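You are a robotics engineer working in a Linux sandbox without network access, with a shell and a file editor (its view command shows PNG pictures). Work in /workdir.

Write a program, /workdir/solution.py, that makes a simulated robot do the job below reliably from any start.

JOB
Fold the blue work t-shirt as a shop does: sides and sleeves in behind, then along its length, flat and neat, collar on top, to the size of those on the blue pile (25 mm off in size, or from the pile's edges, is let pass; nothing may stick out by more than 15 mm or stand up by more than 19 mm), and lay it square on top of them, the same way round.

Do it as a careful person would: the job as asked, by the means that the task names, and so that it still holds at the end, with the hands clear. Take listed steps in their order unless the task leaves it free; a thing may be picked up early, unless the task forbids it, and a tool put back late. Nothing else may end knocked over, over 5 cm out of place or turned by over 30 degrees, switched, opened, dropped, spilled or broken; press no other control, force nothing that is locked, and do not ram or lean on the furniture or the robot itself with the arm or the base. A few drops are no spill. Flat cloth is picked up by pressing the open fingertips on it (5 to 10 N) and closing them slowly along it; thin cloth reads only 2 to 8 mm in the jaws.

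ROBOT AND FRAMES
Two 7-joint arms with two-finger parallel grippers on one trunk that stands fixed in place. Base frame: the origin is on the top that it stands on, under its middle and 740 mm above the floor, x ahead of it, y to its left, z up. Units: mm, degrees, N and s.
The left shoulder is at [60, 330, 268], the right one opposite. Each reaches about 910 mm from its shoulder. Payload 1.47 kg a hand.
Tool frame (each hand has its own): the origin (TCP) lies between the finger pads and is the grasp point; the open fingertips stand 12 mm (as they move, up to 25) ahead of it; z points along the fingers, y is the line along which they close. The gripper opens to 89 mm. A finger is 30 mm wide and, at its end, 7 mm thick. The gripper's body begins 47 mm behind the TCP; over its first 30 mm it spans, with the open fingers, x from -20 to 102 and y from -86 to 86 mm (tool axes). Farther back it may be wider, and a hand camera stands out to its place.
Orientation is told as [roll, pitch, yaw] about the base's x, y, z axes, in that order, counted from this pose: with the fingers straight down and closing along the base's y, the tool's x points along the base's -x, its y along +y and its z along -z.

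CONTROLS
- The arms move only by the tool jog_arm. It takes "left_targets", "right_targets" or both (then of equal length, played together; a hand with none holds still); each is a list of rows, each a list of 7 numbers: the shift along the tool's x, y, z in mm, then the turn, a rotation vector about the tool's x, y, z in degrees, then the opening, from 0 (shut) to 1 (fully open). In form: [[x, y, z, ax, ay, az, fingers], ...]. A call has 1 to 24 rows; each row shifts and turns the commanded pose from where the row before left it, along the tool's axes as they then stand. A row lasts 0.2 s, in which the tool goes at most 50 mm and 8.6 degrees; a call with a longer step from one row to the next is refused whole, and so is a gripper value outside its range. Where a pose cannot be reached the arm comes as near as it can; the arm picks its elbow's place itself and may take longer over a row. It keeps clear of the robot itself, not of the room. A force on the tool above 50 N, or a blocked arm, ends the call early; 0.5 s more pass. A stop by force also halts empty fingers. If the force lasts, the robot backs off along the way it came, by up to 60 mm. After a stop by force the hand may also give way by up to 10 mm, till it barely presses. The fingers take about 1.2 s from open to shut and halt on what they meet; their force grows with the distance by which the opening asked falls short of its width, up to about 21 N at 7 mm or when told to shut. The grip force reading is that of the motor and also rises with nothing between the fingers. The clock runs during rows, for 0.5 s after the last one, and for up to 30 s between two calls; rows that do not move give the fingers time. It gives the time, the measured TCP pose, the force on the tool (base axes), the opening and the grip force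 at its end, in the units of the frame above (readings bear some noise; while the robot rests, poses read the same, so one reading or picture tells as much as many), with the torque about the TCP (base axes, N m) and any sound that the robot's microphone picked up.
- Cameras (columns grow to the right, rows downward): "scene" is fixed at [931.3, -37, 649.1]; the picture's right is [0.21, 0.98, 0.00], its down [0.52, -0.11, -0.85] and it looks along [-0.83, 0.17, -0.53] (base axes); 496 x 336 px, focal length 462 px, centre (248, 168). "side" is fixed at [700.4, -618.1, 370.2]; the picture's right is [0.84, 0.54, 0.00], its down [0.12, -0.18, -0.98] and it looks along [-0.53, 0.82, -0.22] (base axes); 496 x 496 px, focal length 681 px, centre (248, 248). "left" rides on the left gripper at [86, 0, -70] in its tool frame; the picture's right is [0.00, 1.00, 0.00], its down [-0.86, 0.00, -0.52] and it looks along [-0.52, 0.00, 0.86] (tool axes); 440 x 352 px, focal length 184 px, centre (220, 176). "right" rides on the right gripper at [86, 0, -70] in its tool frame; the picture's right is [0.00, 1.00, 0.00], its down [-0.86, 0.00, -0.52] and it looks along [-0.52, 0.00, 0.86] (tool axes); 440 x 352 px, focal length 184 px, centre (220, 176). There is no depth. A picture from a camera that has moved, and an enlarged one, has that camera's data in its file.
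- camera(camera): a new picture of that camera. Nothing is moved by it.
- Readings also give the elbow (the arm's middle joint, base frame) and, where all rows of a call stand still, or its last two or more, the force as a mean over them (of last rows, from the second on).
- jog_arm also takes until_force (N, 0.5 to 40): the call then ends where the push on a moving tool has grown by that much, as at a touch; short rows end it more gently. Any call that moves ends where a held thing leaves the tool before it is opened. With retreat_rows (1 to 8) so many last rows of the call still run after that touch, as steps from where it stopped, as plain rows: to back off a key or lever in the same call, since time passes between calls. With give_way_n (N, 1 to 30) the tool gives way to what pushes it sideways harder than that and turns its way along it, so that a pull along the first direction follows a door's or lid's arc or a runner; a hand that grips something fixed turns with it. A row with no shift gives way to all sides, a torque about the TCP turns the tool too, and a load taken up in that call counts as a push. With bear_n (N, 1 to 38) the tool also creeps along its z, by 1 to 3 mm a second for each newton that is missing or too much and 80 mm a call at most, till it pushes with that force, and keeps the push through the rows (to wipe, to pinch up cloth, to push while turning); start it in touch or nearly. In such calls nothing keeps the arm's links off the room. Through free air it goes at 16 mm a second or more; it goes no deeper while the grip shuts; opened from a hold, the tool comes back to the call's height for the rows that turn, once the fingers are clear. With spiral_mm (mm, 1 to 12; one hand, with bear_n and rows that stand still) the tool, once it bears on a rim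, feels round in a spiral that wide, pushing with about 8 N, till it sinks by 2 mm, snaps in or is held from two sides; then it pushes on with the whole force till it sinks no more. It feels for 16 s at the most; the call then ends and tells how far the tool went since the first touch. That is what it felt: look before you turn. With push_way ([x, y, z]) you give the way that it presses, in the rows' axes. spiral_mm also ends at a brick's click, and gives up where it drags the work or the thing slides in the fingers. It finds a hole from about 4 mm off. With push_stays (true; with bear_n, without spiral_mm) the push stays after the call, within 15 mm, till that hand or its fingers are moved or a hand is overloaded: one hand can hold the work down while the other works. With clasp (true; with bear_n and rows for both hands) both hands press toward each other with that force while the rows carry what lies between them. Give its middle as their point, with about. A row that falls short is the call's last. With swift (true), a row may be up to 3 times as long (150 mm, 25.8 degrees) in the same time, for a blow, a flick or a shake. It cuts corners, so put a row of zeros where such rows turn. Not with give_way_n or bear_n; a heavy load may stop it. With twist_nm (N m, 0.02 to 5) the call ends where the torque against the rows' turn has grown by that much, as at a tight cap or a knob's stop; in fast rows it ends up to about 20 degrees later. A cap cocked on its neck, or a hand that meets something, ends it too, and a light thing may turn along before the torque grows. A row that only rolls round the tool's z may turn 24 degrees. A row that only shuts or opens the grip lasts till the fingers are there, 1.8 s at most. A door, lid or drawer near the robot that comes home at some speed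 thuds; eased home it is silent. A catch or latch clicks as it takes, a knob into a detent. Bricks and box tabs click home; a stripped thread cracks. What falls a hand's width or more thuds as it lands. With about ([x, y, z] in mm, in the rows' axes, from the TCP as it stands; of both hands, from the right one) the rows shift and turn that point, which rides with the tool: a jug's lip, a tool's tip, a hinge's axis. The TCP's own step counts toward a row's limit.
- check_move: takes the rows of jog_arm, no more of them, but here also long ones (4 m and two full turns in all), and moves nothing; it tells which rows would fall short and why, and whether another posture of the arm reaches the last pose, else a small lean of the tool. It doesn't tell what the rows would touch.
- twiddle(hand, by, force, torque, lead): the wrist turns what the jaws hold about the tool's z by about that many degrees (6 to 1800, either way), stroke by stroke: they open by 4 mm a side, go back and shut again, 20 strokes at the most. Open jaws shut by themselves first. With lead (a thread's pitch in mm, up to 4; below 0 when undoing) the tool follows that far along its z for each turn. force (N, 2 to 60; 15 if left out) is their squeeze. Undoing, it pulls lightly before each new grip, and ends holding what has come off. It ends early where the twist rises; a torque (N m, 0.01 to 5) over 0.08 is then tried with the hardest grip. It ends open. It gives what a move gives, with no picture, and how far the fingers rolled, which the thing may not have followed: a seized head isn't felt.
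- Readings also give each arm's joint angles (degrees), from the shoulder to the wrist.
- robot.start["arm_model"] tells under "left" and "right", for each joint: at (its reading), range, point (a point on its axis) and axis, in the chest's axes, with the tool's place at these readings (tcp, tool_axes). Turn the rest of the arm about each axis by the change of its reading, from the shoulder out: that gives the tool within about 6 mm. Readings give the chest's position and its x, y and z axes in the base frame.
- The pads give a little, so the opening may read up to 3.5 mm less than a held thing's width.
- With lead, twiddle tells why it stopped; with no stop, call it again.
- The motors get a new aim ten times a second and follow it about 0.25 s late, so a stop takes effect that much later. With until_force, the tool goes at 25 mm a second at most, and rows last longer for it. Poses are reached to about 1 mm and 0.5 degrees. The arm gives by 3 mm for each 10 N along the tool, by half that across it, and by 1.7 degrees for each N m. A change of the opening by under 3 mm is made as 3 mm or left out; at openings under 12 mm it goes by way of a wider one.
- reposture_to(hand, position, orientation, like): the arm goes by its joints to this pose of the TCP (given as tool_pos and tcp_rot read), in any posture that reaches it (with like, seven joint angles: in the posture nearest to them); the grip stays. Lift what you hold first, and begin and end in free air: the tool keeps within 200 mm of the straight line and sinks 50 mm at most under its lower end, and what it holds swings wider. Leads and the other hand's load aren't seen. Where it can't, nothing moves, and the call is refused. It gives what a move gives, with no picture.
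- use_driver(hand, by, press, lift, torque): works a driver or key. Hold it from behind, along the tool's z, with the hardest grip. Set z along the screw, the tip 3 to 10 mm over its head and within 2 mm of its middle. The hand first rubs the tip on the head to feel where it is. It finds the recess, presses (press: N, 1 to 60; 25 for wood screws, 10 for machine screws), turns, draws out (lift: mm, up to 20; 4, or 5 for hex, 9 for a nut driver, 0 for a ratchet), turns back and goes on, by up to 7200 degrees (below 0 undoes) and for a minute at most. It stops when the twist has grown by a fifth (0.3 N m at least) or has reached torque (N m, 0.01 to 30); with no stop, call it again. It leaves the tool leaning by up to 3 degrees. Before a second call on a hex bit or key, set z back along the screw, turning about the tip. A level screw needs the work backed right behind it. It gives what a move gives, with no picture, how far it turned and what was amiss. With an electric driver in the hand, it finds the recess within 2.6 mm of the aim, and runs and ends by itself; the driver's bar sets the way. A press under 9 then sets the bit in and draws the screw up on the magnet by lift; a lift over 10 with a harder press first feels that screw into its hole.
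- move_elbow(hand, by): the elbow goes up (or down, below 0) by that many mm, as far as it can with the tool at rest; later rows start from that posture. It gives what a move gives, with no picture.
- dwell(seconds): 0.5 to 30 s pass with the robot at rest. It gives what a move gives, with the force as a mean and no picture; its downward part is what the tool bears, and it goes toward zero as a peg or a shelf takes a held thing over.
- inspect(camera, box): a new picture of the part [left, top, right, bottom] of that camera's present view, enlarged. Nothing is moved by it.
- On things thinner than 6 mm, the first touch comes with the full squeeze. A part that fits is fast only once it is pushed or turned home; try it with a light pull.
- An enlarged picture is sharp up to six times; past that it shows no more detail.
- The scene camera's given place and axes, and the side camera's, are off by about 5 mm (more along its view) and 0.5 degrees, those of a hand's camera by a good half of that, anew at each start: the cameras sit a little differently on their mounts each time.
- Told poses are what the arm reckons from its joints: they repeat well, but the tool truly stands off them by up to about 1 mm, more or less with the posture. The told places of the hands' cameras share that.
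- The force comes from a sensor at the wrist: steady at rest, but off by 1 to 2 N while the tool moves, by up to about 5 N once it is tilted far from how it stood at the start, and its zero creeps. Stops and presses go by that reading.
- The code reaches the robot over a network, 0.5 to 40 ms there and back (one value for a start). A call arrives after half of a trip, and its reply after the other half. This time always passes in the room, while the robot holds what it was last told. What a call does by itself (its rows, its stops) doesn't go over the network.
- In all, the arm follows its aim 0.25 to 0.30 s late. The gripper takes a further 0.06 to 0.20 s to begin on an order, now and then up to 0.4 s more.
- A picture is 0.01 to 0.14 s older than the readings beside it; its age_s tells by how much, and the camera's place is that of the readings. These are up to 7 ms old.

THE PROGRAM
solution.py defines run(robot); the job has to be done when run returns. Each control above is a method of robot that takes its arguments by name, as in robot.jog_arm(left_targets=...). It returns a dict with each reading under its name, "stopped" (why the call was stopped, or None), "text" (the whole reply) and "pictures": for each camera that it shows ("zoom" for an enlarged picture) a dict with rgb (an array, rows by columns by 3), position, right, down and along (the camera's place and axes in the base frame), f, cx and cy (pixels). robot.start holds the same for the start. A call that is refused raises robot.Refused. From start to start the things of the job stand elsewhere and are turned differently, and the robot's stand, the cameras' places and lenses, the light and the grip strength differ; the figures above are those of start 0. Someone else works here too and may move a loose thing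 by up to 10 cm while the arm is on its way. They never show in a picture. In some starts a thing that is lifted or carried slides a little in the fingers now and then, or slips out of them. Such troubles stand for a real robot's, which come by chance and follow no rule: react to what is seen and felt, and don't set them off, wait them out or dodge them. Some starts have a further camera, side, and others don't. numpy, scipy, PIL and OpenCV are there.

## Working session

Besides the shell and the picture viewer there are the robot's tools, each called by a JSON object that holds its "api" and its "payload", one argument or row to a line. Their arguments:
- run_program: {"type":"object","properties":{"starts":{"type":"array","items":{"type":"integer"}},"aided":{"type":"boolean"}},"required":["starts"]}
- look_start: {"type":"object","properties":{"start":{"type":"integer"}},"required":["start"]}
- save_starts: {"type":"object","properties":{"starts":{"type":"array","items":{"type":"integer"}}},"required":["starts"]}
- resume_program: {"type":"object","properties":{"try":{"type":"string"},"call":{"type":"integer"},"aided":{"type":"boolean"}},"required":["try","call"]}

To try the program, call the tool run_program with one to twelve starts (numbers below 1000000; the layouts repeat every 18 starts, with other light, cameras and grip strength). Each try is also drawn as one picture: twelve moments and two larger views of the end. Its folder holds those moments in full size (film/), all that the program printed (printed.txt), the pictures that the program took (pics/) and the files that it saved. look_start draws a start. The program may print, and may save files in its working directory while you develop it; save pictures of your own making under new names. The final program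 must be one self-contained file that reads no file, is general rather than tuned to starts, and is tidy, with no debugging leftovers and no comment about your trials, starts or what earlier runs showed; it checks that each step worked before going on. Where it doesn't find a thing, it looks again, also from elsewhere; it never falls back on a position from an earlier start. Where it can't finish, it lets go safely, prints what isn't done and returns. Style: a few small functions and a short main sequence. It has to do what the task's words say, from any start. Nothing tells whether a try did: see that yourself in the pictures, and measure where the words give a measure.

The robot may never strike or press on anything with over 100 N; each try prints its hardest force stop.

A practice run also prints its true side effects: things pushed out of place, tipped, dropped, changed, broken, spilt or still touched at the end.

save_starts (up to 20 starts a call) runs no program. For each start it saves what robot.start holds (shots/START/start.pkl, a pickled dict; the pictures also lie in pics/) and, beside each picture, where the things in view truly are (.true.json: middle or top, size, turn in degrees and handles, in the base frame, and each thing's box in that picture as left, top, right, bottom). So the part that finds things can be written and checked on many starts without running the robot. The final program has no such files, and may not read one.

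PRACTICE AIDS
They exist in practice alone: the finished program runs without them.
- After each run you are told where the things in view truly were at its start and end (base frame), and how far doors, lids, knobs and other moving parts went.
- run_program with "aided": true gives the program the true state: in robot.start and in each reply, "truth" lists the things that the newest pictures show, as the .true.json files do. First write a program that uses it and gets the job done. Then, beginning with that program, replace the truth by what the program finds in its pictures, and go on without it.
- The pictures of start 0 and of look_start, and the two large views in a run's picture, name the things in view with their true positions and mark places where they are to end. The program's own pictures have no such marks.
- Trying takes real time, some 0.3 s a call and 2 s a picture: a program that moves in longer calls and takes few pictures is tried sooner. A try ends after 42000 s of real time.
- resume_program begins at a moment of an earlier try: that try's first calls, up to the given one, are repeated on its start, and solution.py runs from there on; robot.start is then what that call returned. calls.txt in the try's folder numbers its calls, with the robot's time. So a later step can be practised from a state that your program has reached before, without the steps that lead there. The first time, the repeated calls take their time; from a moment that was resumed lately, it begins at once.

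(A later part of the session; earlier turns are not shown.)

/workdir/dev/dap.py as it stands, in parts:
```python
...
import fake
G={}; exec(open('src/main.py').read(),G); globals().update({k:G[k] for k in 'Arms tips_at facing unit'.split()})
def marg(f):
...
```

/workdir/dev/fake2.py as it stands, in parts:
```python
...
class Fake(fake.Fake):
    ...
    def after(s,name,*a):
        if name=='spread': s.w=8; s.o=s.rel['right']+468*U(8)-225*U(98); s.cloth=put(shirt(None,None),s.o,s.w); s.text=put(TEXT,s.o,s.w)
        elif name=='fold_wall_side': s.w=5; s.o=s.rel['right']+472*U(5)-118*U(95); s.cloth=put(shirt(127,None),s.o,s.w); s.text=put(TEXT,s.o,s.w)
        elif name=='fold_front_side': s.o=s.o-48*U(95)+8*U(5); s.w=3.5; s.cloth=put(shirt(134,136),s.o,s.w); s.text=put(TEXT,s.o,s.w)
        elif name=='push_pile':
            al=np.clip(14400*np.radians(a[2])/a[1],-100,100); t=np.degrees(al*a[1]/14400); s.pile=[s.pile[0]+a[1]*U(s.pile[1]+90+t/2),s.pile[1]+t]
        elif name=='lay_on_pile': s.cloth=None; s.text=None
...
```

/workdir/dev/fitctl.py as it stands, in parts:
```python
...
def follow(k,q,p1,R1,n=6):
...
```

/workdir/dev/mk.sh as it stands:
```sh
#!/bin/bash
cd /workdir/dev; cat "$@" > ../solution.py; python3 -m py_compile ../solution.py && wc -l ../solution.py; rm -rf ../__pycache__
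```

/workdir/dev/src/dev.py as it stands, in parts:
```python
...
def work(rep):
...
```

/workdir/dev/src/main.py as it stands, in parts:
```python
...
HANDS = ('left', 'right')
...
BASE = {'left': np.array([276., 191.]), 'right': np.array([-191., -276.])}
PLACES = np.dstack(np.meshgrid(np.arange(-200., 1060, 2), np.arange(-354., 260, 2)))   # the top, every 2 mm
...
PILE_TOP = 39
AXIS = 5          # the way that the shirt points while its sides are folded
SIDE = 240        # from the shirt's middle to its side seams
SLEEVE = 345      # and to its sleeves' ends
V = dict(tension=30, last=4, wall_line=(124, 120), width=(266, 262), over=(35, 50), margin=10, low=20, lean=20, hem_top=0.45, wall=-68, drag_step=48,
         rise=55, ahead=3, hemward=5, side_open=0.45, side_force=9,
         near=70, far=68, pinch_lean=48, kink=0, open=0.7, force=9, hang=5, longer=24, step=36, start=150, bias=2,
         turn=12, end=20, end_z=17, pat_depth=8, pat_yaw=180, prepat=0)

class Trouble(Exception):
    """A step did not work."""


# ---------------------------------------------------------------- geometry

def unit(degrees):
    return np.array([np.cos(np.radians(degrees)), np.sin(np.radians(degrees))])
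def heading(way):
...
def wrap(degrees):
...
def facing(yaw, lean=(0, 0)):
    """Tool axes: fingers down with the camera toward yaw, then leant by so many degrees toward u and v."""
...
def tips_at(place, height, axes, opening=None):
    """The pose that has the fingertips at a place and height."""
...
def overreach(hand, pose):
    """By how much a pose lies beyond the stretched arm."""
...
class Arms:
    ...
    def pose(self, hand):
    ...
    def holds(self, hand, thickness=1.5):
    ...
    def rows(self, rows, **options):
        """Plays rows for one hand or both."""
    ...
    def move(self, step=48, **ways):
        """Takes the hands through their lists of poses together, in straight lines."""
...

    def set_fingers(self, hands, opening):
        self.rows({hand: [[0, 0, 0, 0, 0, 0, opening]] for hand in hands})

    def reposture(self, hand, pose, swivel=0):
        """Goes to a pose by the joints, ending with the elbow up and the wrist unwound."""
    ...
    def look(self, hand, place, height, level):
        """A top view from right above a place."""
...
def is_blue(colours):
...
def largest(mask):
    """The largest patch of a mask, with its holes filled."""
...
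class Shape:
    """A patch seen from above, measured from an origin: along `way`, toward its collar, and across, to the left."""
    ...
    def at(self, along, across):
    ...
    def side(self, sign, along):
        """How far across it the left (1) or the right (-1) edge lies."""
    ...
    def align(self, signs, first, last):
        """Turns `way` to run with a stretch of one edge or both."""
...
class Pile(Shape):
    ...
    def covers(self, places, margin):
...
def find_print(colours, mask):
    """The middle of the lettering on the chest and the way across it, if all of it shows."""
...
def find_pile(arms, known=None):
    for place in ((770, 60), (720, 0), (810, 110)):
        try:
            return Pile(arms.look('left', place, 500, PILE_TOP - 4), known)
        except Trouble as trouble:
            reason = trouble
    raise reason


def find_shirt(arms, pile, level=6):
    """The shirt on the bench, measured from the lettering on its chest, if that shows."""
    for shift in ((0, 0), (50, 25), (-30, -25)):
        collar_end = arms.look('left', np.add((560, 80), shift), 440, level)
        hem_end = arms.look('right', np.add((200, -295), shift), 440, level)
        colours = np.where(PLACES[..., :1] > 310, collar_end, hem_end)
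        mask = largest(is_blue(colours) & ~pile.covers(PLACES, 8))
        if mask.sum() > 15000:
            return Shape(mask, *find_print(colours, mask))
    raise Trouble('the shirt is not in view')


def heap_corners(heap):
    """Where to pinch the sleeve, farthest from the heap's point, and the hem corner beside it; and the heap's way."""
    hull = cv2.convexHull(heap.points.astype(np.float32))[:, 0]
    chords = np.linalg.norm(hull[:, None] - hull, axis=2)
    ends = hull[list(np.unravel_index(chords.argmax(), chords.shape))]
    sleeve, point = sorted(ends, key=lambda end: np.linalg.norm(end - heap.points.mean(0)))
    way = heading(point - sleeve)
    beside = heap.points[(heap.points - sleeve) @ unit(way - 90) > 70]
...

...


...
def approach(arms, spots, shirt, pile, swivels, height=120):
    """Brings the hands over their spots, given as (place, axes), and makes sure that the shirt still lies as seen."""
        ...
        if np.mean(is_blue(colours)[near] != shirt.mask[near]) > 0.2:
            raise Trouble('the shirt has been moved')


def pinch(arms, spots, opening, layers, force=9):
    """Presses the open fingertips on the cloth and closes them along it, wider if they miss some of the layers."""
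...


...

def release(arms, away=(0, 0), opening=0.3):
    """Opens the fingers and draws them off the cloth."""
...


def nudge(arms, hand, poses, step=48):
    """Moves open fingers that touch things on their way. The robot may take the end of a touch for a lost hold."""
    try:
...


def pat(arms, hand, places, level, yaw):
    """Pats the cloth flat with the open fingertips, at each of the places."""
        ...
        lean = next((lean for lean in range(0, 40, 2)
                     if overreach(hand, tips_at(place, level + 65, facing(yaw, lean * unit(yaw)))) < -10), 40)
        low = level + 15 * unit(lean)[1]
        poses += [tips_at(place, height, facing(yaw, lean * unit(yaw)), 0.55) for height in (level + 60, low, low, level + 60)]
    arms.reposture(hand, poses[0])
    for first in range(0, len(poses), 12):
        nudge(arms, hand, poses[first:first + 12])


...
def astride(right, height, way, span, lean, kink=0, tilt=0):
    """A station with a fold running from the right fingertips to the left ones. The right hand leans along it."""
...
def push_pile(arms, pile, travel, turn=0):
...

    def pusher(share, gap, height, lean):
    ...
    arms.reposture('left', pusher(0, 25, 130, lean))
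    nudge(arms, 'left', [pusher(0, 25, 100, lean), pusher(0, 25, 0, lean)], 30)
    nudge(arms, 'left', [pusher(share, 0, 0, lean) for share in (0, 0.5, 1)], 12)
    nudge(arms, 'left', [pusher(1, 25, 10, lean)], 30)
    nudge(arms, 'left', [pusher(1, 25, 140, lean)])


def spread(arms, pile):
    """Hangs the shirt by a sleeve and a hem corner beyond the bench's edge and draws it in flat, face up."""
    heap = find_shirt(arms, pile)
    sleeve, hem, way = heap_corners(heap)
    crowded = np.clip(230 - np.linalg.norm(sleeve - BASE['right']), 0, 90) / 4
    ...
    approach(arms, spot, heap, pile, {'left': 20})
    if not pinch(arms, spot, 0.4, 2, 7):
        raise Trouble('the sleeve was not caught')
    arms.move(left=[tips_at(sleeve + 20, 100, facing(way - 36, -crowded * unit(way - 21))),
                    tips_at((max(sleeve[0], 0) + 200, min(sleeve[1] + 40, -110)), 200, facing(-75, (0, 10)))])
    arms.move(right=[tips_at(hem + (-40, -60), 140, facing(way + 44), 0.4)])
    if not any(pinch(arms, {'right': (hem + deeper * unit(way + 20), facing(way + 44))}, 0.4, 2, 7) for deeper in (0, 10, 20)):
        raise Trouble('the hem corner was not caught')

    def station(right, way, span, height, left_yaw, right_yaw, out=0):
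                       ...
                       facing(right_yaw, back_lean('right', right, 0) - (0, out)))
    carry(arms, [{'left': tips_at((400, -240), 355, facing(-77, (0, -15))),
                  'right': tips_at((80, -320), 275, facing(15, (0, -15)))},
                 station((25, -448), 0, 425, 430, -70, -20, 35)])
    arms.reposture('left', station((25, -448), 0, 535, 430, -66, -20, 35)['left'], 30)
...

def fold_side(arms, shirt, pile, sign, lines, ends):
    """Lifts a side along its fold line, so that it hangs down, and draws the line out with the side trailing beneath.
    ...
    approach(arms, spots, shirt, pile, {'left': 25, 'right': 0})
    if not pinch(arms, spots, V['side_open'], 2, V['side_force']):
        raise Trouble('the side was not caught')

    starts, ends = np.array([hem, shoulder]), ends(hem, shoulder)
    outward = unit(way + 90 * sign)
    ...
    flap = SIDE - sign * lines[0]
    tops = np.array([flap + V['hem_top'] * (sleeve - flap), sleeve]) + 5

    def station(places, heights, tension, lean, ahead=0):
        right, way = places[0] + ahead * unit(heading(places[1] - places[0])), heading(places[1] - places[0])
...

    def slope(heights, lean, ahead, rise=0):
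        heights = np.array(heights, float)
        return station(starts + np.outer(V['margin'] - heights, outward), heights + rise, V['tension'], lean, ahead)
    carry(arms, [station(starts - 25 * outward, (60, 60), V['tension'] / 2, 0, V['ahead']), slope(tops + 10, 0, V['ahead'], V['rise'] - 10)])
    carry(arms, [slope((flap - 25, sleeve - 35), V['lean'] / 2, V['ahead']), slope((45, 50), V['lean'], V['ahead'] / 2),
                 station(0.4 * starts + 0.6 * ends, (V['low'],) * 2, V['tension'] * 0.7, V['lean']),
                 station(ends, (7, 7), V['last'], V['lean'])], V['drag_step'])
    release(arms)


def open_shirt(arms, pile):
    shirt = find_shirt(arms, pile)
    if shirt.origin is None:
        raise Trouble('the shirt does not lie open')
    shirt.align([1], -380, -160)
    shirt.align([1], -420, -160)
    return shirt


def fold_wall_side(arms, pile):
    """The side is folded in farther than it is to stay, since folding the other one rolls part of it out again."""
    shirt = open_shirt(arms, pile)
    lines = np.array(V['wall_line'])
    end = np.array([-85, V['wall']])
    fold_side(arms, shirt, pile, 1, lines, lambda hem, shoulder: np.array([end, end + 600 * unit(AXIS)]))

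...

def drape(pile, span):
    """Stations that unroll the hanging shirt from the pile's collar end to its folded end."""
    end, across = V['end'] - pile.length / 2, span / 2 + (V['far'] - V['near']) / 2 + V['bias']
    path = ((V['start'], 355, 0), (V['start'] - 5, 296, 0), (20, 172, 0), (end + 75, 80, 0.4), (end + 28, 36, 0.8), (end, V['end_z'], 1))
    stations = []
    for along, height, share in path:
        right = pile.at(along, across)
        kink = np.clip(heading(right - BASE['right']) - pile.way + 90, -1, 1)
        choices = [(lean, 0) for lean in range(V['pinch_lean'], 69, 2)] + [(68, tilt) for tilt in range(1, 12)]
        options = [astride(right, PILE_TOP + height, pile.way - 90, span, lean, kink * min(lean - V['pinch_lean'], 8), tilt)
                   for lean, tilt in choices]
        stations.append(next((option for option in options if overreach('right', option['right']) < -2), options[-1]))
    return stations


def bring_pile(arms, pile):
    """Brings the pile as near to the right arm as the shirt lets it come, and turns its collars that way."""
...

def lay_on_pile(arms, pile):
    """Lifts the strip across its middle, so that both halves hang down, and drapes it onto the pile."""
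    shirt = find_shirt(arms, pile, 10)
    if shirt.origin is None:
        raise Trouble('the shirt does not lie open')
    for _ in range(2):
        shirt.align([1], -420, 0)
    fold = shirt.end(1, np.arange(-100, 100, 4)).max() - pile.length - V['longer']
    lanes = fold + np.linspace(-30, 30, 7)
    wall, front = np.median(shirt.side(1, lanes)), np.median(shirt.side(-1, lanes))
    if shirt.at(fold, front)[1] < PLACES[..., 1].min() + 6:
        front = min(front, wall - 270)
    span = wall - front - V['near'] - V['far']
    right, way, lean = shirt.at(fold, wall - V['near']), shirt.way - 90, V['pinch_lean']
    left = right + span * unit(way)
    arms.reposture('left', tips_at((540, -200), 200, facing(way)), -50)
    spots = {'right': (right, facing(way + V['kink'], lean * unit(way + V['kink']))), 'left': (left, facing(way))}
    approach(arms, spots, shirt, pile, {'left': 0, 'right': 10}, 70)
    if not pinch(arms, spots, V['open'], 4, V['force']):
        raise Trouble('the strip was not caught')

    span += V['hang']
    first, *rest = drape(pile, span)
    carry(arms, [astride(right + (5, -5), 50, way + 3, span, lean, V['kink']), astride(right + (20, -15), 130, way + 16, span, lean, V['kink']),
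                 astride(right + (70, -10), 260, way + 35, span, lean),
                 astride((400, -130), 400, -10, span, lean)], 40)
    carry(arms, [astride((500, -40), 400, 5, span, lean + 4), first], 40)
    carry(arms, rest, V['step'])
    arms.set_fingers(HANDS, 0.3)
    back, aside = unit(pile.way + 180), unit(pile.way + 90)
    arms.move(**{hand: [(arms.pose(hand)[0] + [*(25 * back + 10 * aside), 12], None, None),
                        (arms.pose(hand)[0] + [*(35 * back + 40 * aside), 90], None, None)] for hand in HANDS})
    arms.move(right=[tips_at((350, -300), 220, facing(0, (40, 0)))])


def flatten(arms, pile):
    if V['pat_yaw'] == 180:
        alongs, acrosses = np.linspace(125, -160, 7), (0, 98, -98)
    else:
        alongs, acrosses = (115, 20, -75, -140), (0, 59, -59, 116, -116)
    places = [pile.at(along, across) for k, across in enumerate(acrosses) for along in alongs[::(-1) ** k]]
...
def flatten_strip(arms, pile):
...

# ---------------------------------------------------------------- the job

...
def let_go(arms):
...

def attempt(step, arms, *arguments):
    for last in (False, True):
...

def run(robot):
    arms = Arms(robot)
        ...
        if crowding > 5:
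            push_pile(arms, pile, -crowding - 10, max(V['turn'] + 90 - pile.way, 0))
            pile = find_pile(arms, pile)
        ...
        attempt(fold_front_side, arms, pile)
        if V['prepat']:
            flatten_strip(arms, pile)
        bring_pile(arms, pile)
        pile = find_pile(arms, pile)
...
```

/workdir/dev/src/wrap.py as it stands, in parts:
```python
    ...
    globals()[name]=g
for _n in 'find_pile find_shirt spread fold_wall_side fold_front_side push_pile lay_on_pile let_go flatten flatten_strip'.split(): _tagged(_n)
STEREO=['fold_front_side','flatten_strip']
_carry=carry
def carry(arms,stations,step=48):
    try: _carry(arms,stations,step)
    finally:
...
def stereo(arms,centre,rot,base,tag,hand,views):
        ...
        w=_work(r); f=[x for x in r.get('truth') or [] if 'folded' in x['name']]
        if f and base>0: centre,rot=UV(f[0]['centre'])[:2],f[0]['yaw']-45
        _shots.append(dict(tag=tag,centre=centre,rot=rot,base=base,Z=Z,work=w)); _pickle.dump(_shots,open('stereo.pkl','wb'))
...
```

```bash
cd /workdir/dev; cp src/main.py src/main_023.py; python3 - <<'E'
s=open('src/main.py').read()
def R(a,b):
    global s
    assert s.count(a)>=1,a
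    s=s.replace(a,b)
def cut(a,b,new):
    global s
    i=s.index(a); j=s.index(b,i); s=s[:i]+new+s[j:]
cut("V = dict(","class Trouble",'''V = dict(wall_line=(106, 100), width=(246, 242), over=(35, 50), wall=-75, near=66, far=64, hang=4, longer=17, bias=2, tuck=1)


''')
cut("def find_shirt(","def heap_corners(",'''def find_shirt(arms, pile, lettered=True, level=6):
    """The shirt on the bench; lettered, it is measured from the print on its chest."""
    for shift in ((0, 0), (50, 25), (-30, -25)):
        collar_end = arms.look('left', np.add((560, 80), shift), 440, level)
        hem_end = arms.look('right', np.add((200, -295), shift), 440, level)
        colours = np.where(PLACES[..., :1] > 310, collar_end, hem_end)
        mask = largest(is_blue(colours) & ~pile.covers(PLACES, 8))
        shirt = Shape(mask, *find_print(colours, mask))
        if mask.sum() > 15000 and (shirt.origin is not None or not lettered):
            return shirt
    raise Trouble('the shirt does not lie open' if lettered else 'the shirt is not in view')


def straight_edge(shirt, last, least, most):
    """Aligns the shirt with its edge on the wall's side, up to `last`, and tells how far across that lies."""
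    for _ in range(2):
        shirt.align([1], -400, last)
    edge = shirt.side(1, np.linspace(-400, last, 21))
    if not (least < edge.min() and edge.max() < most and shirt.end(-1, 0) < -440):
        raise Trouble('the shirt does not lie as it should after the step before')
    return np.median(edge)


''')
cut("def pinch(","def release(",'''def pinch(arms, spots, opening, thickness, force=9):
    """Presses the open fingertips on the cloth and closes them along it, wider if they miss some of its layers."""
    for wider in (opening, opening + 0.1, opening + 0.2):
        arms.move(step=30, **{hand: [tips_at(place, 60, axes, wider), tips_at(place, 5 + 15 * abs(axes[2, 0]), axes)]
                              for hand, (place, axes) in spots.items()})
        closing = [[0, 0, 0, 0, 0, 0, now] for now in np.linspace(wider, 0, round(wider * 10))]
        arms.rows({hand: closing for hand in spots}, bear_n=force)
        spots = {hand: spot for hand, spot in spots.items() if not arms.holds(hand, thickness)}
        if not spots:
            return
        if wider < opening + 0.15:
            arms.set_fingers(spots, 0.25)
    if not all(arms.holds(hand) for hand in spots):
        raise Missed('the cloth was not caught')


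def carry(arms, stations, step=48):
    """Takes the cloth through stations, each a pose for either hand, and tells whether both hands still hold it."""
    arms.follow(step, **{hand: [station[hand] for station in stations] for hand in HANDS})
    return all(arms.holds(hand) for hand in HANDS)


def lift(arms, stations, step=48):
    """Carries the cloth up through stations, and puts it back down if a hand loses it."""
    first = {hand: arms.pose(hand) for hand in HANDS}
    if not carry(arms, stations, step):
        carry(arms, stations[-2::-1] + [first], step)
        raise Missed('the cloth slipped out of the fingers')


''')
cut("def nudge(","def pat(","")
R("        nudge(arms, hand, poses[first:first + 12])","        arms.follow(left=poses[first:first + 12])")
R("def pat(arms, hand, places, level, yaw):","def pat(arms, places, level, yaw):")
R("if overreach(hand, tips_at(place, level + 65","if overreach('left', tips_at(place, level + 65")
R("    arms.reposture(hand, poses[0])\n","    arms.reposture('left', poses[0])\n")
R('''    def set_fingers(self''','''    def follow(self, step=48, **ways):
        """Like move, but goes on to the last poses when something leaves the fingers."""
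        try:
            self.move(step, **ways)
        except Trouble as trouble:
            if 'left the tool' not in str(trouble):
                raise
            self.follow(step, **{hand: poses[-1:] for hand, poses in ways.items()})

    def set_fingers(self''')
R('''    """A step did not work."""
''','''    """A step did not work."""


class Missed(Trouble):
    """A step did not get hold of the cloth, and can be begun again."""
''')
R("raise Trouble('the shirt has been moved')","raise Missed('the shirt has been moved')")
R("""    nudge(arms, 'left', [pusher(0, 25, 100, lean), pusher(0, 25, 0, lean)], 30)
    nudge(arms, 'left', [pusher(share, 0, 0, lean) for share in (0, 0.5, 1)], 12)
    nudge(arms, 'left', [pusher(1, 25, 10, lean)], 30)
    nudge(arms, 'left', [pusher(1, 25, 140, lean)])
""","""    arms.follow(30, left=[pusher(0, 25, 100, lean), pusher(0, 25, 0, lean)])
    arms.follow(12, left=[pusher(share, 0, 0, lean) for share in (0, 0.5, 1)])
    arms.follow(30, left=[pusher(1, 25, 10, lean)])
    arms.follow(left=[pusher(1, 25, 140, lean)])
""")
R("    heap = find_shirt(arms, pile)\n","    heap = find_shirt(arms, pile, lettered=False)\n")
R("""    if not pinch(arms, spot, 0.4, 2, 7):
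        raise Trouble('the sleeve was not caught')
""","""    pinch(arms, spot, 0.4, TWO_LAYERS, 7)
""")
R("""    if not any(pinch(arms, {'right': (hem + deeper * unit(way + 20), facing(way + 44))}, 0.4, 2, 7) for deeper in (0, 10, 20)):
        raise Trouble('the hem corner was not caught')
""","""    pinch(arms, {'right': (hem, facing(way + 44))}, 0.4, TWO_LAYERS, 7)
""")
R("""    carry(arms, [{'left': tips_at((400, -240), 355, facing(-77, (0, -15))),
                  'right': tips_at((80, -320), 275, facing(15, (0, -15)))},
                 station(""","""    lift(arms, [{'left': tips_at((400, -240), 355, facing(-77, (0, -15))),
                 'right': tips_at((80, -320), 275, facing(15, (0, -15)))},
                station(""")
R("SLEEVE = 345      # and to its sleeves' ends\n","SLEEVE = 345      # and to its sleeves' ends\nTWO_LAYERS, FOUR_LAYERS = 3.3, 5.4   # the least that the jaws read on so much cloth\n")
cut("    if not pinch(arms, spots, V['side_open']","    starts, ends","    pinch(arms, spots, 0.45, TWO_LAYERS)\n\n")
cut("    tops = np.array([flap","    def station(places","    tops = np.array([0.55 * flap + 0.45 * sleeve, sleeve]) + 15\n\n")
cut("    def slope(heights","def drape(",'''    def slope(heights, lean, ahead, rise=0):
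        heights = np.array(heights, float)
        return station(starts + np.outer(10 - heights, outward), heights + rise, 30, lean, ahead)
    lift(arms, [station(starts - 25 * outward, (60, 60), 15, 0, 3), slope(tops, 0, 3, 45)])
    carry(arms, [slope((flap - 25, sleeve - 35), 10, 3), slope((45, 50), 20, 1.5),
                 station(0.4 * starts + 0.6 * ends, (20, 20), 21, 20), station(ends, (7, 7), 4, 20)])
    release(arms)


def fold_wall_side(arms, pile):
    """The side is folded in farther than it is to stay, since the later steps roll part of it out again."""
    shirt = find_shirt(arms, pile)
    straight_edge(shirt, -160, SIDE - 60, SIDE + 50)
    end = np.array([-85, V['wall']])
    fold_side(arms, shirt, pile, 1, np.array(V['wall_line']), lambda *_: np.array([end, end + 600 * unit(AXIS)]))


def fold_front_side(arms, pile):
    shirt = find_shirt(arms, pile)
    lines = straight_edge(shirt, 0, 60, 170) - np.array(V['width'])
    fold_side(arms, shirt, pile, -1, lines,
              lambda *ends: ends + np.outer(V['over'], unit(shirt.way - 90)) - 5 * unit(shirt.way))


''')
cut("def drape(","def bring_pile(",'''def drape(pile, span):
    """Stations that unroll the hanging shirt from the pile's collar end to its folded end."""
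    end, across = 20 - pile.length / 2, span / 2 + (V['far'] - V['near']) / 2 + V['bias']
    choices = [(lean, 0) for lean in range(LEAN, 69, 2)] + [(68, tilt) for tilt in range(1, 12)]
    stations = []
    for along, height in ((150, 355), (145, 296), (20, 172), (end + 75, 80), (end + 28, 36), (end, 17)):
        right = pile.at(along, across)
        kink = np.clip(heading(right - BASE['right']) - pile.way + 90, -1, 1)
        options = [astride(right, PILE_TOP + height, pile.way - 90, span, lean, kink * min(lean - LEAN, 8), tilt)
                   for lean, tilt in choices]
        stations.append(next((option for option in options if overreach('right', option['right']) < -2), options[-1]))
    return stations


''')
R("SIDE = 240 ","PILE_WAY = 102    # and that the pile points while the shirt is laid on it\nLEAN = 48         # the right hand's lean along the last fold, which lets it reach the pile\nSIDE = 240 ")
R("""    shirt = find_shirt(arms, pile)
    turn = V['turn'] + 90 - pile.way
""","""    shirt = find_shirt(arms, pile, lettered=False)
    turn = PILE_WAY - pile.way
""")
cut("def lay_on_pile(","# ---------------------------------------------------------------- the job",'''def lay_on_pile(arms, pile):
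    """Lifts the strip across its middle, so that both halves hang down, and drapes it onto the pile."""
    shirt = find_shirt(arms, pile, level=10)
    straight_edge(shirt, 0, 70, 190)
    fold = shirt.end(1, np.arange(-100, 100, 4)).max() - pile.length - V['longer']
    lanes = fold + np.linspace(-30, 30, 7)
    wall, front = np.median(shirt.side(1, lanes)), np.median(shirt.side(-1, lanes))
    if shirt.at(fold, front)[1] < PLACES[..., 1].min() + 6:   # the edge lies out of view, beyond the bench's
        front = min(front, wall - 258)
    span, way = wall - front - V['near'] - V['far'], shirt.way - 90
    right = shirt.at(fold, wall - V['near'])
    spots = {'right': (right, facing(way, LEAN * unit(way))), 'left': (right + span * unit(way), facing(way))}
    arms.reposture('left', tips_at((540, -200), 200, facing(way)), -50)
    approach(arms, spots, shirt, pile, {'left': 0, 'right': 10}, 70)
    pinch(arms, spots, 0.7, FOUR_LAYERS)

    span += V['hang']
    first, *rest = drape(pile, span)
    lift(arms, [astride(right + (5, -5), 50, way + 3, span, LEAN), astride(right + (20, -15), 130, way + 16, span, LEAN),
                astride(right + (70, -10), 260, way + 35, span, LEAN), astride((400, -130), 400, -10, span, LEAN)], 40)
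    carry(arms, [astride((500, -40), 400, 5, span, LEAN + 4), first], 40)
    carry(arms, rest, 36)
    arms.set_fingers(HANDS, 0.3)
    back, aside = unit(pile.way + 180), unit(pile.way + 90)
    arms.follow(**{hand: [(arms.pose(hand)[0] + [*(25 * back + 10 * aside), 12], None, None),
                          (arms.pose(hand)[0] + [*(35 * back + 40 * aside), 90], None, None)] for hand in HANDS})
    arms.move(right=[tips_at((350, -300), 220, facing(0, (40, 0)))])


def tuck(arms, pile, sign, alongs):
    """Nudges the cloth that overhangs the pile's left (1) or right (-1) side back onto it."""
    outward = pile.way + sign * 90
    stroke = ((60, 110), (60, 28), (27, 30), (15, 43), (10, 44), (30, 60), (30, 110))
    poses = [tips_at(pile.at(along, sign * (pile.width / 2 + gap)), height, facing(outward), 0.7)
             for along in alongs for gap, height in stroke]
    arms.reposture('left', poses[0])
    for first in range(0, len(poses), len(stroke)):
        arms.follow(30, left=poses[first:first + len(stroke)])


def flatten(arms, pile):
    if V['tuck']:
        for sign in (1, -1):
            tuck(arms, pile, sign, (20, 110))
    alongs = np.linspace(125, -160, 7)
    places = [pile.at(along, across) for k, across in enumerate((0, 96, -96)) for along in alongs[::(-1) ** k]]
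    pat(arms, places, PILE_TOP + 8, pile.way - 180)


''')
cut("def attempt(","def run(",'''def attempt(step, arms, pile):
    """Does a step, beginning it anew when it has missed the cloth."""
    for _ in range(2):
        try:
            return step(arms, pile)
        except Missed:
            let_go(arms)
    return step(arms, pile)


''')
R("max(V['turn'] + 90 - pile.way, 0)","max(PILE_WAY - pile.way, 0)")
R("""        if V['prepat']:
            flatten_strip(arms, pile)
""","")
R("        lay_on_pile(arms, pile)\n","        attempt(lay_on_pile, arms, pile)\n")
R("""    except Trouble as trouble:
        print('Not done:', trouble)""","""    except (Trouble, robot.Refused) as trouble:
        print('Not done:', trouble)
        let_go(arms)""")
open('src/main.py','w').write(s)

s=open('src/wrap.py').read()
R(" flatten flatten_strip'"," flatten tuck'")
R("STEREO=['fold_front_side','flatten_strip']","STEREO=['fold_front_side']")
R("try: _carry(arms,stations,step)","try: return _carry(arms,stations,step)")
R("        if f and base>0: centre,rot","        if base>0: centre=centre-5*unit(rot+90)\n        if f and base>0: centre,rot")
open('src/wrap.py','w').write(s)
E
cat > src/var.py <<'E'
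SNAP=[]
VAR={1:dict(hang=10),2:dict(near=74,far=72),3:dict(width=(246,232),wall_line=(108,94)),5:dict(hang=0),
     7:dict(near=74,far=72,hang=10),9:dict(width=(238,236)),10:dict(over=(25,35)),11:dict(width=(246,232),wall_line=(108,94),hang=10)}
E
./mk.sh src/main.py src/wrap.py src/var.py; sed -i "s/472\*U(5)-118\*U(95); s.cloth=put(shirt(127,None)/472*U(5)-100*U(95); s.cloth=put(shirt(110,None)/; s/shirt(134,136)/shirt(124,134)/" fake2.py; python3 fake2.py 1 0 5 10 11 2>&1 | cut -c1-350
```

```text
763 ../solution.py
start 0
   # PILE [699. -65.] -0.0 274 350
   # LAYOUT 0 {'wall_line': (106, 100), 'width': (246, 242), 'over': (35, 50), 'wall': -75, 'near': 66, 'far': 64, 'hang': 4, 'longer': 17, 'bias': 2, 'tuck': 1}
   # PUSH [-78.  12.]
   # PILE [776.7 -56.8] 11.9 274 350
 27  46.6 spread     l[449, 86, 130] q[-24, -34, 3, 163, 9, 67, 4] r[-59, -77, 131] q[60, -44, 37, 163, 33, 66, 25] !pole 32 r body
 28  48.8 find_shirt l[550, 116, 336] q[-55, -47, 0, 143, 31, 82, -89] r[-59, -77, 131] q[60, -44, 37, 163, 33, 66, 25] !pole 32 r body
   # PUSH [42.  0.]
   # PILE [735.8 -65.5] 12.1 274 350
   # DRAPE span 137 [(68, -4), (60, -2), (48, -6), (48, -10), (48, -3), (52, -5)]
over [  0. -10.  -2.  -3.] (None, 0)
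   # PUSH [ 36. -12.]
222 {'wall': (76, 'elb', 'spread'), 'back': (-45, 'up', 'fold_wall_side'), 'self': (25, 'r wri-sho', 'fold_front_side'), 'pole': (32, 'r body', 'spread'), 'lim': (2, 'r J4', 'fold_wall_side'), 'short': (0, 'left', 'push_pile'), 'arms': (45, 'Lsho-Rf2', 'lay_on_pile')}
start 5
   # PILE [783.3 -33.9] -8.8 274 351
   # LAYOUT 5 {'wall_line': (106, 100), 'width': (246, 242), 'over': (35, 50), 'wall': -75, 'near': 66, 'far': 64, 'hang': 0, 'longer': 17, 'bias': 2, 'tuck': 1}
   # PUSH [-34.  21.]
   # PILE [817.5 -35.1] 4.1 274 351
 15  21.2 spread     l[39, -109, 145] q[63, -11, 20, 142, 5, 48, 98] r[80, -480, 300] q[8, -27, 0, 131, 0, 76, -37] !pole 31 l wri
 17  22.5 spread     l[39, -109, 30] q[63, 8, 20, 147, -6, 26, 106] r[80, -480, 300] q[8, -27, 0, 131, 0, 76, -37] !pole 33 l wri
 27  46.0 spread     l[449, 86, 130] q[-24, -34, 3, 163, 9, 67, 4] r[-59, -77, 131] q[61, -44, 35, 163, 32, 65, 26] !pole 32 r body
 28  48.2 find_shirt l[550, 116, 336] q[-55, -47, 0, 143, 31, 82, -89] r[-59, -77, 131] q[61, -44, 35, 163, 32, 65, 26] !pole 32 r body
   # PUSH [88.  8.]
   # PILE [730.4 -48. ] 12.3 274 351
   # DRAPE span 133 [(69, -3), (62, -4), (48, -4), (48, -11), (48, -4), (50, -3)]
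over [ -1. -10.  -2.  -4.] (None, 0)
   # PUSH [-55. -21.]
223 {'wall': (49, 'elb', 'push_pile'), 'back': (-46, 'up', 'fold_wall_side'), 'arms': (45, 'Lsho-Rf2', 'lay_on_pile'), 'self': (25, 'r wri-sho', 'fold_front_side'), 'pole': (31, 'l wri', 'spread'), 'lim': (2, 'r J4', 'fold_wall_side'), 'short': (0, 'left', 'push_pile')}
start 10
   # PILE [ 775.3 -105.3] -9.1 275 350
   # LAYOUT 10 {'wall_line': (106, 100), 'width': (246, 242), 'over': (25, 35), 'wall': -75, 'near': 66, 'far': 64, 'hang': 4, 'longer': 17, 'bias': 2, 'tuck': 1}
   # PUSH [-32.  21.]
   # PILE [ 807.2 -106.4] 3.9 275 350
 15  21.0 spread     l[43, -95, 145] q[64, -13, 20, 145, 6, 48, 103] r[80, -480, 300] q[8, -27, 0, 131, 0, 76, -37] !pole 27 l wri
 17  22.3 spread     l[43, -95, 30] q[63, 6, 21, 150, -5, 25, 111] r[80, -480, 300] q[8, -27, 0, 131, 0, 76, -37] !pole 28 l wri
 27  46.2 spread     l[449, 86, 130] q[-24, -34, 3, 163, 9, 67, 4] r[-59, -77, 131] q[62, -43, 35, 163, 32, 65, 26] !pole 32 r body
 28  48.4 find_shirt l[550, 116, 336] q[-55, -47, 0, 143, 31, 82, -89] r[-59, -77, 131] q[62, -43, 35, 163, 32, 65, 26] !pole 32 r body
   # PUSH [63.  8.]
   # PILE [ 744.5 -114.4] 11.6 275 350
   # DRAPE span 137 [(64, -3), (58, -4), (48, -8), (48, -7), (52, -6), (56, -4)]
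over [ -1. -10.  -3.  -3.] (None, 0)
   # PUSH [-32. -21.]
222 {'wall': (61, 'up', 'spread'), 'back': (-45, 'up', 'fold_wall_side'), 'arms': (32, 'Lbody-Rf2', 'spread'), 'self': (22, 'r wri-sho', 'fold_front_side'), 'pole': (27, 'l wri', 'spread'), 'lim': (2, 'r J4', 'fold_wall_side'), 'short': (0, 'left', 'push_pile')}
start 11
   # PILE [768.3 -89. ] -6.0 275 351
   # LAYOUT 11 {'wall_line': (108, 94), 'width': (246, 232), 'over': (35, 50), 'wall': -75, 'near': 66, 'far': 64, 'hang': 10, 'longer': 17, 'bias': 2, 'tuck': 1}
   # PUSH [-30.  18.]
   # PILE [798.7 -88.6] 6.1 275 351
 27  46.6 spread     l[449, 86, 130] q[-24, -34, 3, 163, 9, 67, 4] r[-59, -77, 131] q[64, -43, 33, 163, 31, 64, 27] !pole 32 r body
 28  48.8 find_shirt l[550, 116, 336] q[-55, -47, 0, 143, 31, 82, -89] r[-59, -77, 131] q[64, -43, 33, 163, 31, 64, 27] !pole 32 r body
 38  63.0 fold_wall_side l[596, -359, 332] q[8, 48, 18, 30, -10, 104, 64] r[-38, -371, 270] q[50, -58, -19, 149, -17, 98, -6] !short -8 left
   # PUSH [57.  6.]
   # PILE [742.3 -97.5] 12.2 275 351
   # DRAPE span 143 [(64, -4), (58, -5), (48, -10), (48, -9), (50, -5), (54, -5)]
over [ -2. -10.  -4.  -3.] (None, 0)
   # PUSH [-27. -18.]
223 {'wall': (63, 'up', 'spread'), 'back': (-46, 'up', 'fold_wall_side'), 'arms': (41, 'Lbody-Rf2', 'spread'), 'self': (26, 'r wri-sho', 'fold_front_side'), 'pole': (32, 'r body', 'spread'), 'lim': (2, 'r J4', 'fold_wall_side'), 'short': (-8, 'left', 'fold_wall_side')}
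```

```bash
cd /workdir/dev; sed -i 's/slope(tops, 0, 3, 45)/slope(tops, 6, 3, 45)/' src/main.py; ./mk.sh src/main.py src/wrap.py src/var.py; python3 fake2.py 1 11 2>&1 | cut -c1-350 | tail -8
```

```text
763 ../solution.py
 27  46.6 spread     l[449, 86, 130] q[-24, -34, 3, 163, 9, 67, 4] r[-59, -77, 131] q[64, -43, 33, 163, 31, 64, 27] !pole 32 r body
 28  48.8 find_shirt l[550, 116, 336] q[-55, -47, 0, 143, 31, 82, -89] r[-59, -77, 131] q[64, -43, 33, 163, 31, 64, 27] !pole 32 r body
   # PUSH [57.  6.]
   # PILE [742.3 -97.5] 12.2 275 351
   # DRAPE span 143 [(64, -4), (58, -5), (48, -10), (48, -9), (50, -5), (54, -5)]
over [ -2. -10.  -4.  -3.] (None, 0)
   # PUSH [-27. -18.]
223 {'wall': (63, 'up', 'spread'), 'back': (-46, 'up', 'fold_wall_side'), 'arms': (41, 'Lbody-Rf2', 'spread'), 'self': (26, 'r wri-sho', 'fold_front_side'), 'pole': (32, 'r body', 'spread'), 'lim': (2, 'r J4', 'fold_wall_side'), 'short': (0, 'left', 'push_pile')}
```

{"api": "run_program", "payload": {
  "starts": [198,199,200,201,202,203,204,205,206,207,208,209]
}}

```text
start 198: the program ran to its end; ended at 293 s after 153 calls; force stops 0; side effects: none; picture: runs/024_start198/film.png
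truly, at the start (base frame, mm): blue work t-shirt middle [260.0, -3.0, 17.0], its own corners (two of the hem, then the upper outer ends) [[237.0, -206.0, 2.0], [282.0, -28.0, 6.0], [282.0, -110.0, 1.0], [63.0, -201.0, 3.0]], the middle of its top edge [60.0, 14.0, 6.0], 29% lying open; folded blue t-shirt middle [540.0, 449.0, 29.0], turned 45.0 degrees; folded blue t-shirt middle [535.0, 451.0, 9.0], turned 42.0 degrees
truly, at the end (base frame, mm): blue work t-shirt middle [551.0, 439.0, 51.0], its own corners (two of the hem, then the upper outer ends) [[458.0, 515.0, 47.0], [526.0, 569.0, 47.0], [499.0, 500.0, 61.0], [482.0, 529.0, 48.0]], the middle of its top edge [443.0, 575.0, 41.0], 28% lying open; folded blue t-shirt middle [542.0, 452.0, 29.0], turned 45.0 degrees; folded blue t-shirt middle [541.0, 460.0, 9.0], turned 45.0 degrees
over [ 6. 12. 22. 10.] (array([719.99885879, -72.99162006]), np.float64(-82.2449899081148))

start 199: the program ran to its end; ended at 276 s after 146 calls; force stops 0; side effects: none; picture: runs/024_start199/film.png
truly, at the start (base frame, mm): blue work t-shirt middle [319.0, 78.0, 17.0], its own corners (two of the hem, then the upper outer ends) [[328.0, -126.0, 2.0], [344.0, 57.0, 6.0], [358.0, -23.0, 1.0], [155.0, -148.0, 3.0]], the middle of its top edge [118.0, 64.0, 6.0], 29% lying open; folded blue t-shirt middle [604.0, 486.0, 29.0], turned 54.0 degrees; folded blue t-shirt middle [593.0, 478.0, 9.0], turned 51.0 degrees
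truly, at the end (base frame, mm): blue work t-shirt middle [625.0, 489.0, 50.0], its own corners (two of the hem, then the upper outer ends) [[489.0, 539.0, 43.0], [544.0, 630.0, 44.0], [520.0, 465.0, 54.0], [569.0, 580.0, 46.0]], the middle of its top edge [500.0, 608.0, 41.0], 26% lying open; folded blue t-shirt middle [608.0, 488.0, 29.0], turned 54.0 degrees; folded blue t-shirt middle [599.0, 484.0, 9.0], turned 51.0 degrees
over [-1. 12. -2. 19.] (array([766.43057639, -89.41127435]), np.float64(-78.88324607916533))

start 200: the program ran to its end; ended at 274 s after 143 calls; force stops 0; side effects: none; picture: runs/024_start200/film.png
truly, at the start (base frame, mm): blue work t-shirt middle [302.0, 102.0, 17.0], its own corners (two of the hem, then the upper outer ends) [[306.0, -102.0, 2.0], [327.0, 81.0, 6.0], [339.0, 0.0, 1.0], [133.0, -120.0, 3.0]], the middle of its top edge [102.0, 93.0, 6.0], 29% lying open; folded blue t-shirt middle [636.0, 474.0, 29.0], turned 47.0 degrees; folded blue t-shirt middle [628.0, 473.0, 9.0], turned 45.0 degrees
truly, at the end (base frame, mm): blue work t-shirt middle [642.0, 470.0, 51.0], its own corners (two of the hem, then the upper outer ends) [[514.0, 522.0, 42.0], [621.0, 617.0, 41.0], [561.0, 483.0, 62.0], [559.0, 544.0, 44.0]], the middle of its top edge [516.0, 599.0, 41.0], 27% lying open; folded blue t-shirt middle [638.0, 470.0, 29.0], turned 48.0 degrees; folded blue t-shirt middle [634.0, 475.0, 9.0], turned 44.0 degrees
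over [17. -5.  9.  5.] (array([ 734.48798514, -109.96026624]), np.float64(-75.87608305027044))

start 201: the program ran to its end; ended at 273 s after 143 calls; force stops 0; side effects: none; picture: runs/024_start201/film.png
truly, at the start (base frame, mm): blue work t-shirt middle [308.0, 124.0, 17.0], its own corners (two of the hem, then the upper outer ends) [[254.0, -73.0, 2.0], [326.0, 96.0, 6.0], [314.0, 15.0, 1.0], [83.0, -41.0, 3.0]], the middle of its top edge [113.0, 172.0, 6.0], 29% lying open; folded blue t-shirt middle [635.0, 492.0, 29.0], turned 47.0 degrees; folded blue t-shirt middle [628.0, 491.0, 9.0], turned 45.0 degrees
truly, at the end (base frame, mm): blue work t-shirt middle [644.0, 474.0, 50.0], its own corners (two of the hem, then the upper outer ends) [[508.0, 504.0, 43.0], [614.0, 610.0, 48.0], [585.0, 548.0, 56.0], [552.0, 550.0, 43.0]], the middle of its top edge [508.0, 590.0, 41.0], 30% lying open; folded blue t-shirt middle [638.0, 485.0, 29.0], turned 48.0 degrees; folded blue t-shirt middle [634.0, 489.0, 9.0], turned 45.0 degrees
over [ 4. 10. 24.  8.] (array([ 706.30469996, -121.86307239]), np.float64(-76.86620984890766))

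start 202: the program ran to its end; ended at 277 s after 145 calls; force stops 0; side effects: none; picture: runs/024_start202/film.png
truly, at the start (base frame, mm): blue work t-shirt middle [275.0, 92.0, 17.0], its own corners (two of the hem, then the upper outer ends) [[248.0, -110.0, 2.0], [297.0, 67.0, 6.0], [296.0, -15.0, 1.0], [74.0, -101.0, 3.0]], the middle of its top edge [75.0, 114.0, 6.0], 29% lying open; folded blue t-shirt middle [573.0, 436.0, 29.0], turned 48.0 degrees; folded blue t-shirt middle [566.0, 434.0, 9.0], turned 45.0 degrees
truly, at the end (base frame, mm): blue work t-shirt middle [592.0, 440.0, 51.0], its own corners (two of the hem, then the upper outer ends) [[469.0, 487.0, 49.0], [569.0, 594.0, 49.0], [528.0, 498.0, 50.0], [483.0, 505.0, 50.0]], the middle of its top edge [461.0, 516.0, 41.0], 29% lying open; folded blue t-shirt middle [582.0, 445.0, 29.0], turned 58.0 degrees; folded blue t-shirt middle [578.0, 445.0, 9.0], turned 55.0 degrees
over [ 0.  7. 20. 25.] (array([ 703.01265511, -101.10642348]), np.float64(-83.21864318773896))

start 203: the program ran to its end; ended at 288 s after 150 calls; force stops 0; side effects: none; picture: runs/024_start203/film.png
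truly, at the start (base frame, mm): blue work t-shirt middle [304.0, 94.0, 17.0], its own corners (two of the hem, then the upper outer ends) [[249.0, -103.0, 2.0], [322.0, 66.0, 6.0], [310.0, -15.0, 1.0], [78.0, -70.0, 3.0]], the middle of its top edge [109.0, 142.0, 6.0], 30% lying open; folded blue t-shirt middle [578.0, 530.0, 29.0], turned 36.0 degrees; folded blue t-shirt middle [574.0, 532.0, 9.0], turned 34.0 degrees
truly, at the end (base frame, mm): blue work t-shirt middle [585.0, 497.0, 51.0], its own corners (two of the hem, then the upper outer ends) [[499.0, 575.0, 43.0], [582.0, 635.0, 49.0], [532.0, 574.0, 63.0], [545.0, 603.0, 43.0]], the middle of its top edge [485.0, 640.0, 41.0], 28% lying open; folded blue t-shirt middle [584.0, 512.0, 29.0], turned 36.0 degrees; folded blue t-shirt middle [586.0, 517.0, 9.0], turned 34.0 degrees
over [11. 11. 20. -1.] (array([695.62662491, -45.31240637]), np.float64(-79.28765463150125))

start 204: the program ran to its end; ended at 279 s after 146 calls; force stops 0; side effects: none; picture: runs/024_start204/film.png
truly, at the start (base frame, mm): blue work t-shirt middle [298.0, 120.0, 17.0], its own corners (two of the hem, then the upper outer ends) [[286.0, -84.0, 2.0], [321.0, 96.0, 6.0], [327.0, 15.0, 1.0], [112.0, -89.0, 3.0]], the middle of its top edge [97.0, 126.0, 6.0], 29% lying open; folded blue t-shirt middle [622.0, 501.0, 29.0], turned 63.0 degrees; folded blue t-shirt middle [620.0, 499.0, 9.0], turned 61.0 degrees
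truly, at the end (base frame, mm): blue work t-shirt middle [636.0, 495.0, 51.0], its own corners (two of the hem, then the upper outer ends) [[493.0, 521.0, 44.0], [549.0, 612.0, 47.0], [546.0, 503.0, 53.0], [558.0, 559.0, 47.0]], the middle of its top edge [495.0, 585.0, 41.0], 27% lying open; folded blue t-shirt middle [622.0, 498.0, 29.0], turned 64.0 degrees; folded blue t-shirt middle [626.0, 504.0, 9.0], turned 63.0 degrees
over [ 0. 10. 11. 14.] (array([ 746.799016  , -107.17835011]), np.float64(-79.17416082397614))

start 205: the program ran to its end; ended at 269 s after 146 calls; force stops 0; side effects: none; picture: runs/024_start205/film.png
truly, at the start (base frame, mm): blue work t-shirt middle [322.0, 77.0, 17.0], its own corners (two of the hem, then the upper outer ends) [[290.0, -124.0, 2.0], [343.0, 52.0, 6.0], [340.0, -30.0, 1.0], [116.0, -112.0, 3.0]], the middle of its top edge [123.0, 103.0, 6.0], 29% lying open; folded blue t-shirt middle [635.0, 475.0, 29.0], turned 39.0 degrees; folded blue t-shirt middle [633.0, 480.0, 9.0], turned 37.0 degrees
truly, at the end (base frame, mm): blue work t-shirt middle [650.0, 452.0, 49.0], its own corners (two of the hem, then the upper outer ends) [[542.0, 544.0, 43.0], [699.0, 638.0, 39.0], [625.0, 534.0, 46.0], [568.0, 561.0, 43.0]], the middle of its top edge [541.0, 590.0, 41.0], 30% lying open; folded blue t-shirt middle [642.0, 470.0, 29.0], turned 37.0 degrees; folded blue t-shirt middle [639.0, 472.0, 9.0], turned 34.0 degrees
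over [-3. 18. 25. 17.] (array([ 708.22392468, -141.08983357]), np.float64(-78.38920586184446))

start 206: the program ran to its end; ended at 267 s after 143 calls; force stops 0; side effects: none; picture: runs/024_start206/film.png
truly, at the start (base frame, mm): blue work t-shirt middle [328.0, 87.0, 17.0], its own corners (two of the hem, then the upper outer ends) [[296.0, -115.0, 2.0], [349.0, 61.0, 6.0], [346.0, -21.0, 1.0], [123.0, -102.0, 3.0]], the middle of its top edge [129.0, 113.0, 6.0], 29% lying open; folded blue t-shirt middle [630.0, 478.0, 29.0], turned 44.0 degrees; folded blue t-shirt middle [626.0, 480.0, 9.0], turned 41.0 degrees
truly, at the end (base frame, mm): blue work t-shirt middle [630.0, 463.0, 51.0], its own corners (two of the hem, then the upper outer ends) [[507.0, 514.0, 41.0], [653.0, 601.0, 48.0], [542.0, 496.0, 53.0], [579.0, 573.0, 45.0]], the middle of its top edge [507.0, 583.0, 41.0], 28% lying open; folded blue t-shirt middle [629.0, 469.0, 29.0], turned 44.0 degrees; folded blue t-shirt middle [626.0, 474.0, 9.0], turned 41.0 degrees
over [16. -0. 23. -2.] (array([ 723.14386621, -104.63991604]), np.float64(-77.32940870881339))

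start 207: the program ran to its end; ended at 308 s after 155 calls; force stops 0; side effects: none; picture: runs/024_start207/film.png
truly, at the start (base frame, mm): blue work t-shirt middle [365.0, 66.0, 17.0], its own corners (two of the hem, then the upper outer ends) [[339.0, -137.0, 2.0], [386.0, 41.0, 6.0], [386.0, -41.0, 1.0], [165.0, -130.0, 3.0]], the middle of its top edge [164.0, 85.0, 6.0], 29% lying open; folded blue t-shirt middle [662.0, 471.0, 29.0], turned 50.0 degrees; folded blue t-shirt middle [653.0, 467.0, 9.0], turned 48.0 degrees
truly, at the end (base frame, mm): blue work t-shirt middle [680.0, 448.0, 45.0], its own corners (two of the hem, then the upper outer ends) [[558.0, 475.0, 48.0], [665.0, 599.0, 41.0], [738.0, 623.0, 1.0], [563.0, 508.0, 40.0]], the middle of its top edge [549.0, 581.0, 41.0], 36% lying open; folded blue t-shirt middle [662.0, 466.0, 29.0], turned 50.0 degrees; folded blue t-shirt middle [656.0, 466.0, 9.0], turned 47.0 degrees
over [ 5. 30. 32. 70.] (array([ 705.68445882, -152.62024456]), np.float64(-82.44698414446961))

start 208: the program ran to its end; ended at 283 s after 153 calls; force stops 0; side effects: none; picture: runs/024_start208/film.png
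truly, at the start (base frame, mm): blue work t-shirt middle [283.0, 124.0, 17.0], its own corners (two of the hem, then the upper outer ends) [[248.0, -77.0, 2.0], [303.0, 98.0, 6.0], [299.0, 17.0, 1.0], [74.0, -61.0, 3.0]], the middle of its top edge [84.0, 153.0, 6.0], 29% lying open; folded blue t-shirt middle [622.0, 475.0, 29.0], turned 36.0 degrees; folded blue t-shirt middle [618.0, 477.0, 9.0], turned 34.0 degrees
truly, at the end (base frame, mm): blue work t-shirt middle [633.0, 450.0, 50.0], its own corners (two of the hem, then the upper outer ends) [[506.0, 522.0, 44.0], [630.0, 588.0, 50.0], [560.0, 475.0, 61.0], [571.0, 565.0, 46.0]], the middle of its top edge [532.0, 589.0, 41.0], 28% lying open; folded blue t-shirt middle [626.0, 465.0, 29.0], turned 38.0 degrees; folded blue t-shirt middle [627.0, 472.0, 9.0], turned 36.0 degrees
over [-0. 12. 20.  7.] (array([ 722.58861439, -125.86912663]), np.float64(-80.09933221029215))

start 209: the program ran to its end; ended at 293 s after 153 calls; force stops 0; side effects: none; picture: runs/024_start209/film.png
truly, at the start (base frame, mm): blue work t-shirt middle [316.0, 99.0, 17.0], its own corners (two of the hem, then the upper outer ends) [[294.0, -104.0, 2.0], [338.0, 75.0, 6.0], [339.0, -7.0, 1.0], [120.0, -100.0, 3.0]], the middle of its top edge [115.0, 115.0, 6.0], 29% lying open; folded blue t-shirt middle [606.0, 482.0, 29.0], turned 39.0 degrees; folded blue t-shirt middle [604.0, 486.0, 9.0], turned 36.0 degrees
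truly, at the end (base frame, mm): blue work t-shirt middle [615.0, 463.0, 51.0], its own corners (two of the hem, then the upper outer ends) [[491.0, 522.0, 44.0], [616.0, 630.0, 43.0], [538.0, 519.0, 62.0], [536.0, 521.0, 45.0]], the middle of its top edge [500.0, 601.0, 41.0], 29% lying open; folded blue t-shirt middle [613.0, 473.0, 29.0], turned 39.0 degrees; folded blue t-shirt middle [614.0, 482.0, 9.0], turned 37.0 degrees
over [ 8.  5. 14. 10.] (array([699.66462794, -91.2590357 ]), np.float64(-75.99102789295532))
```

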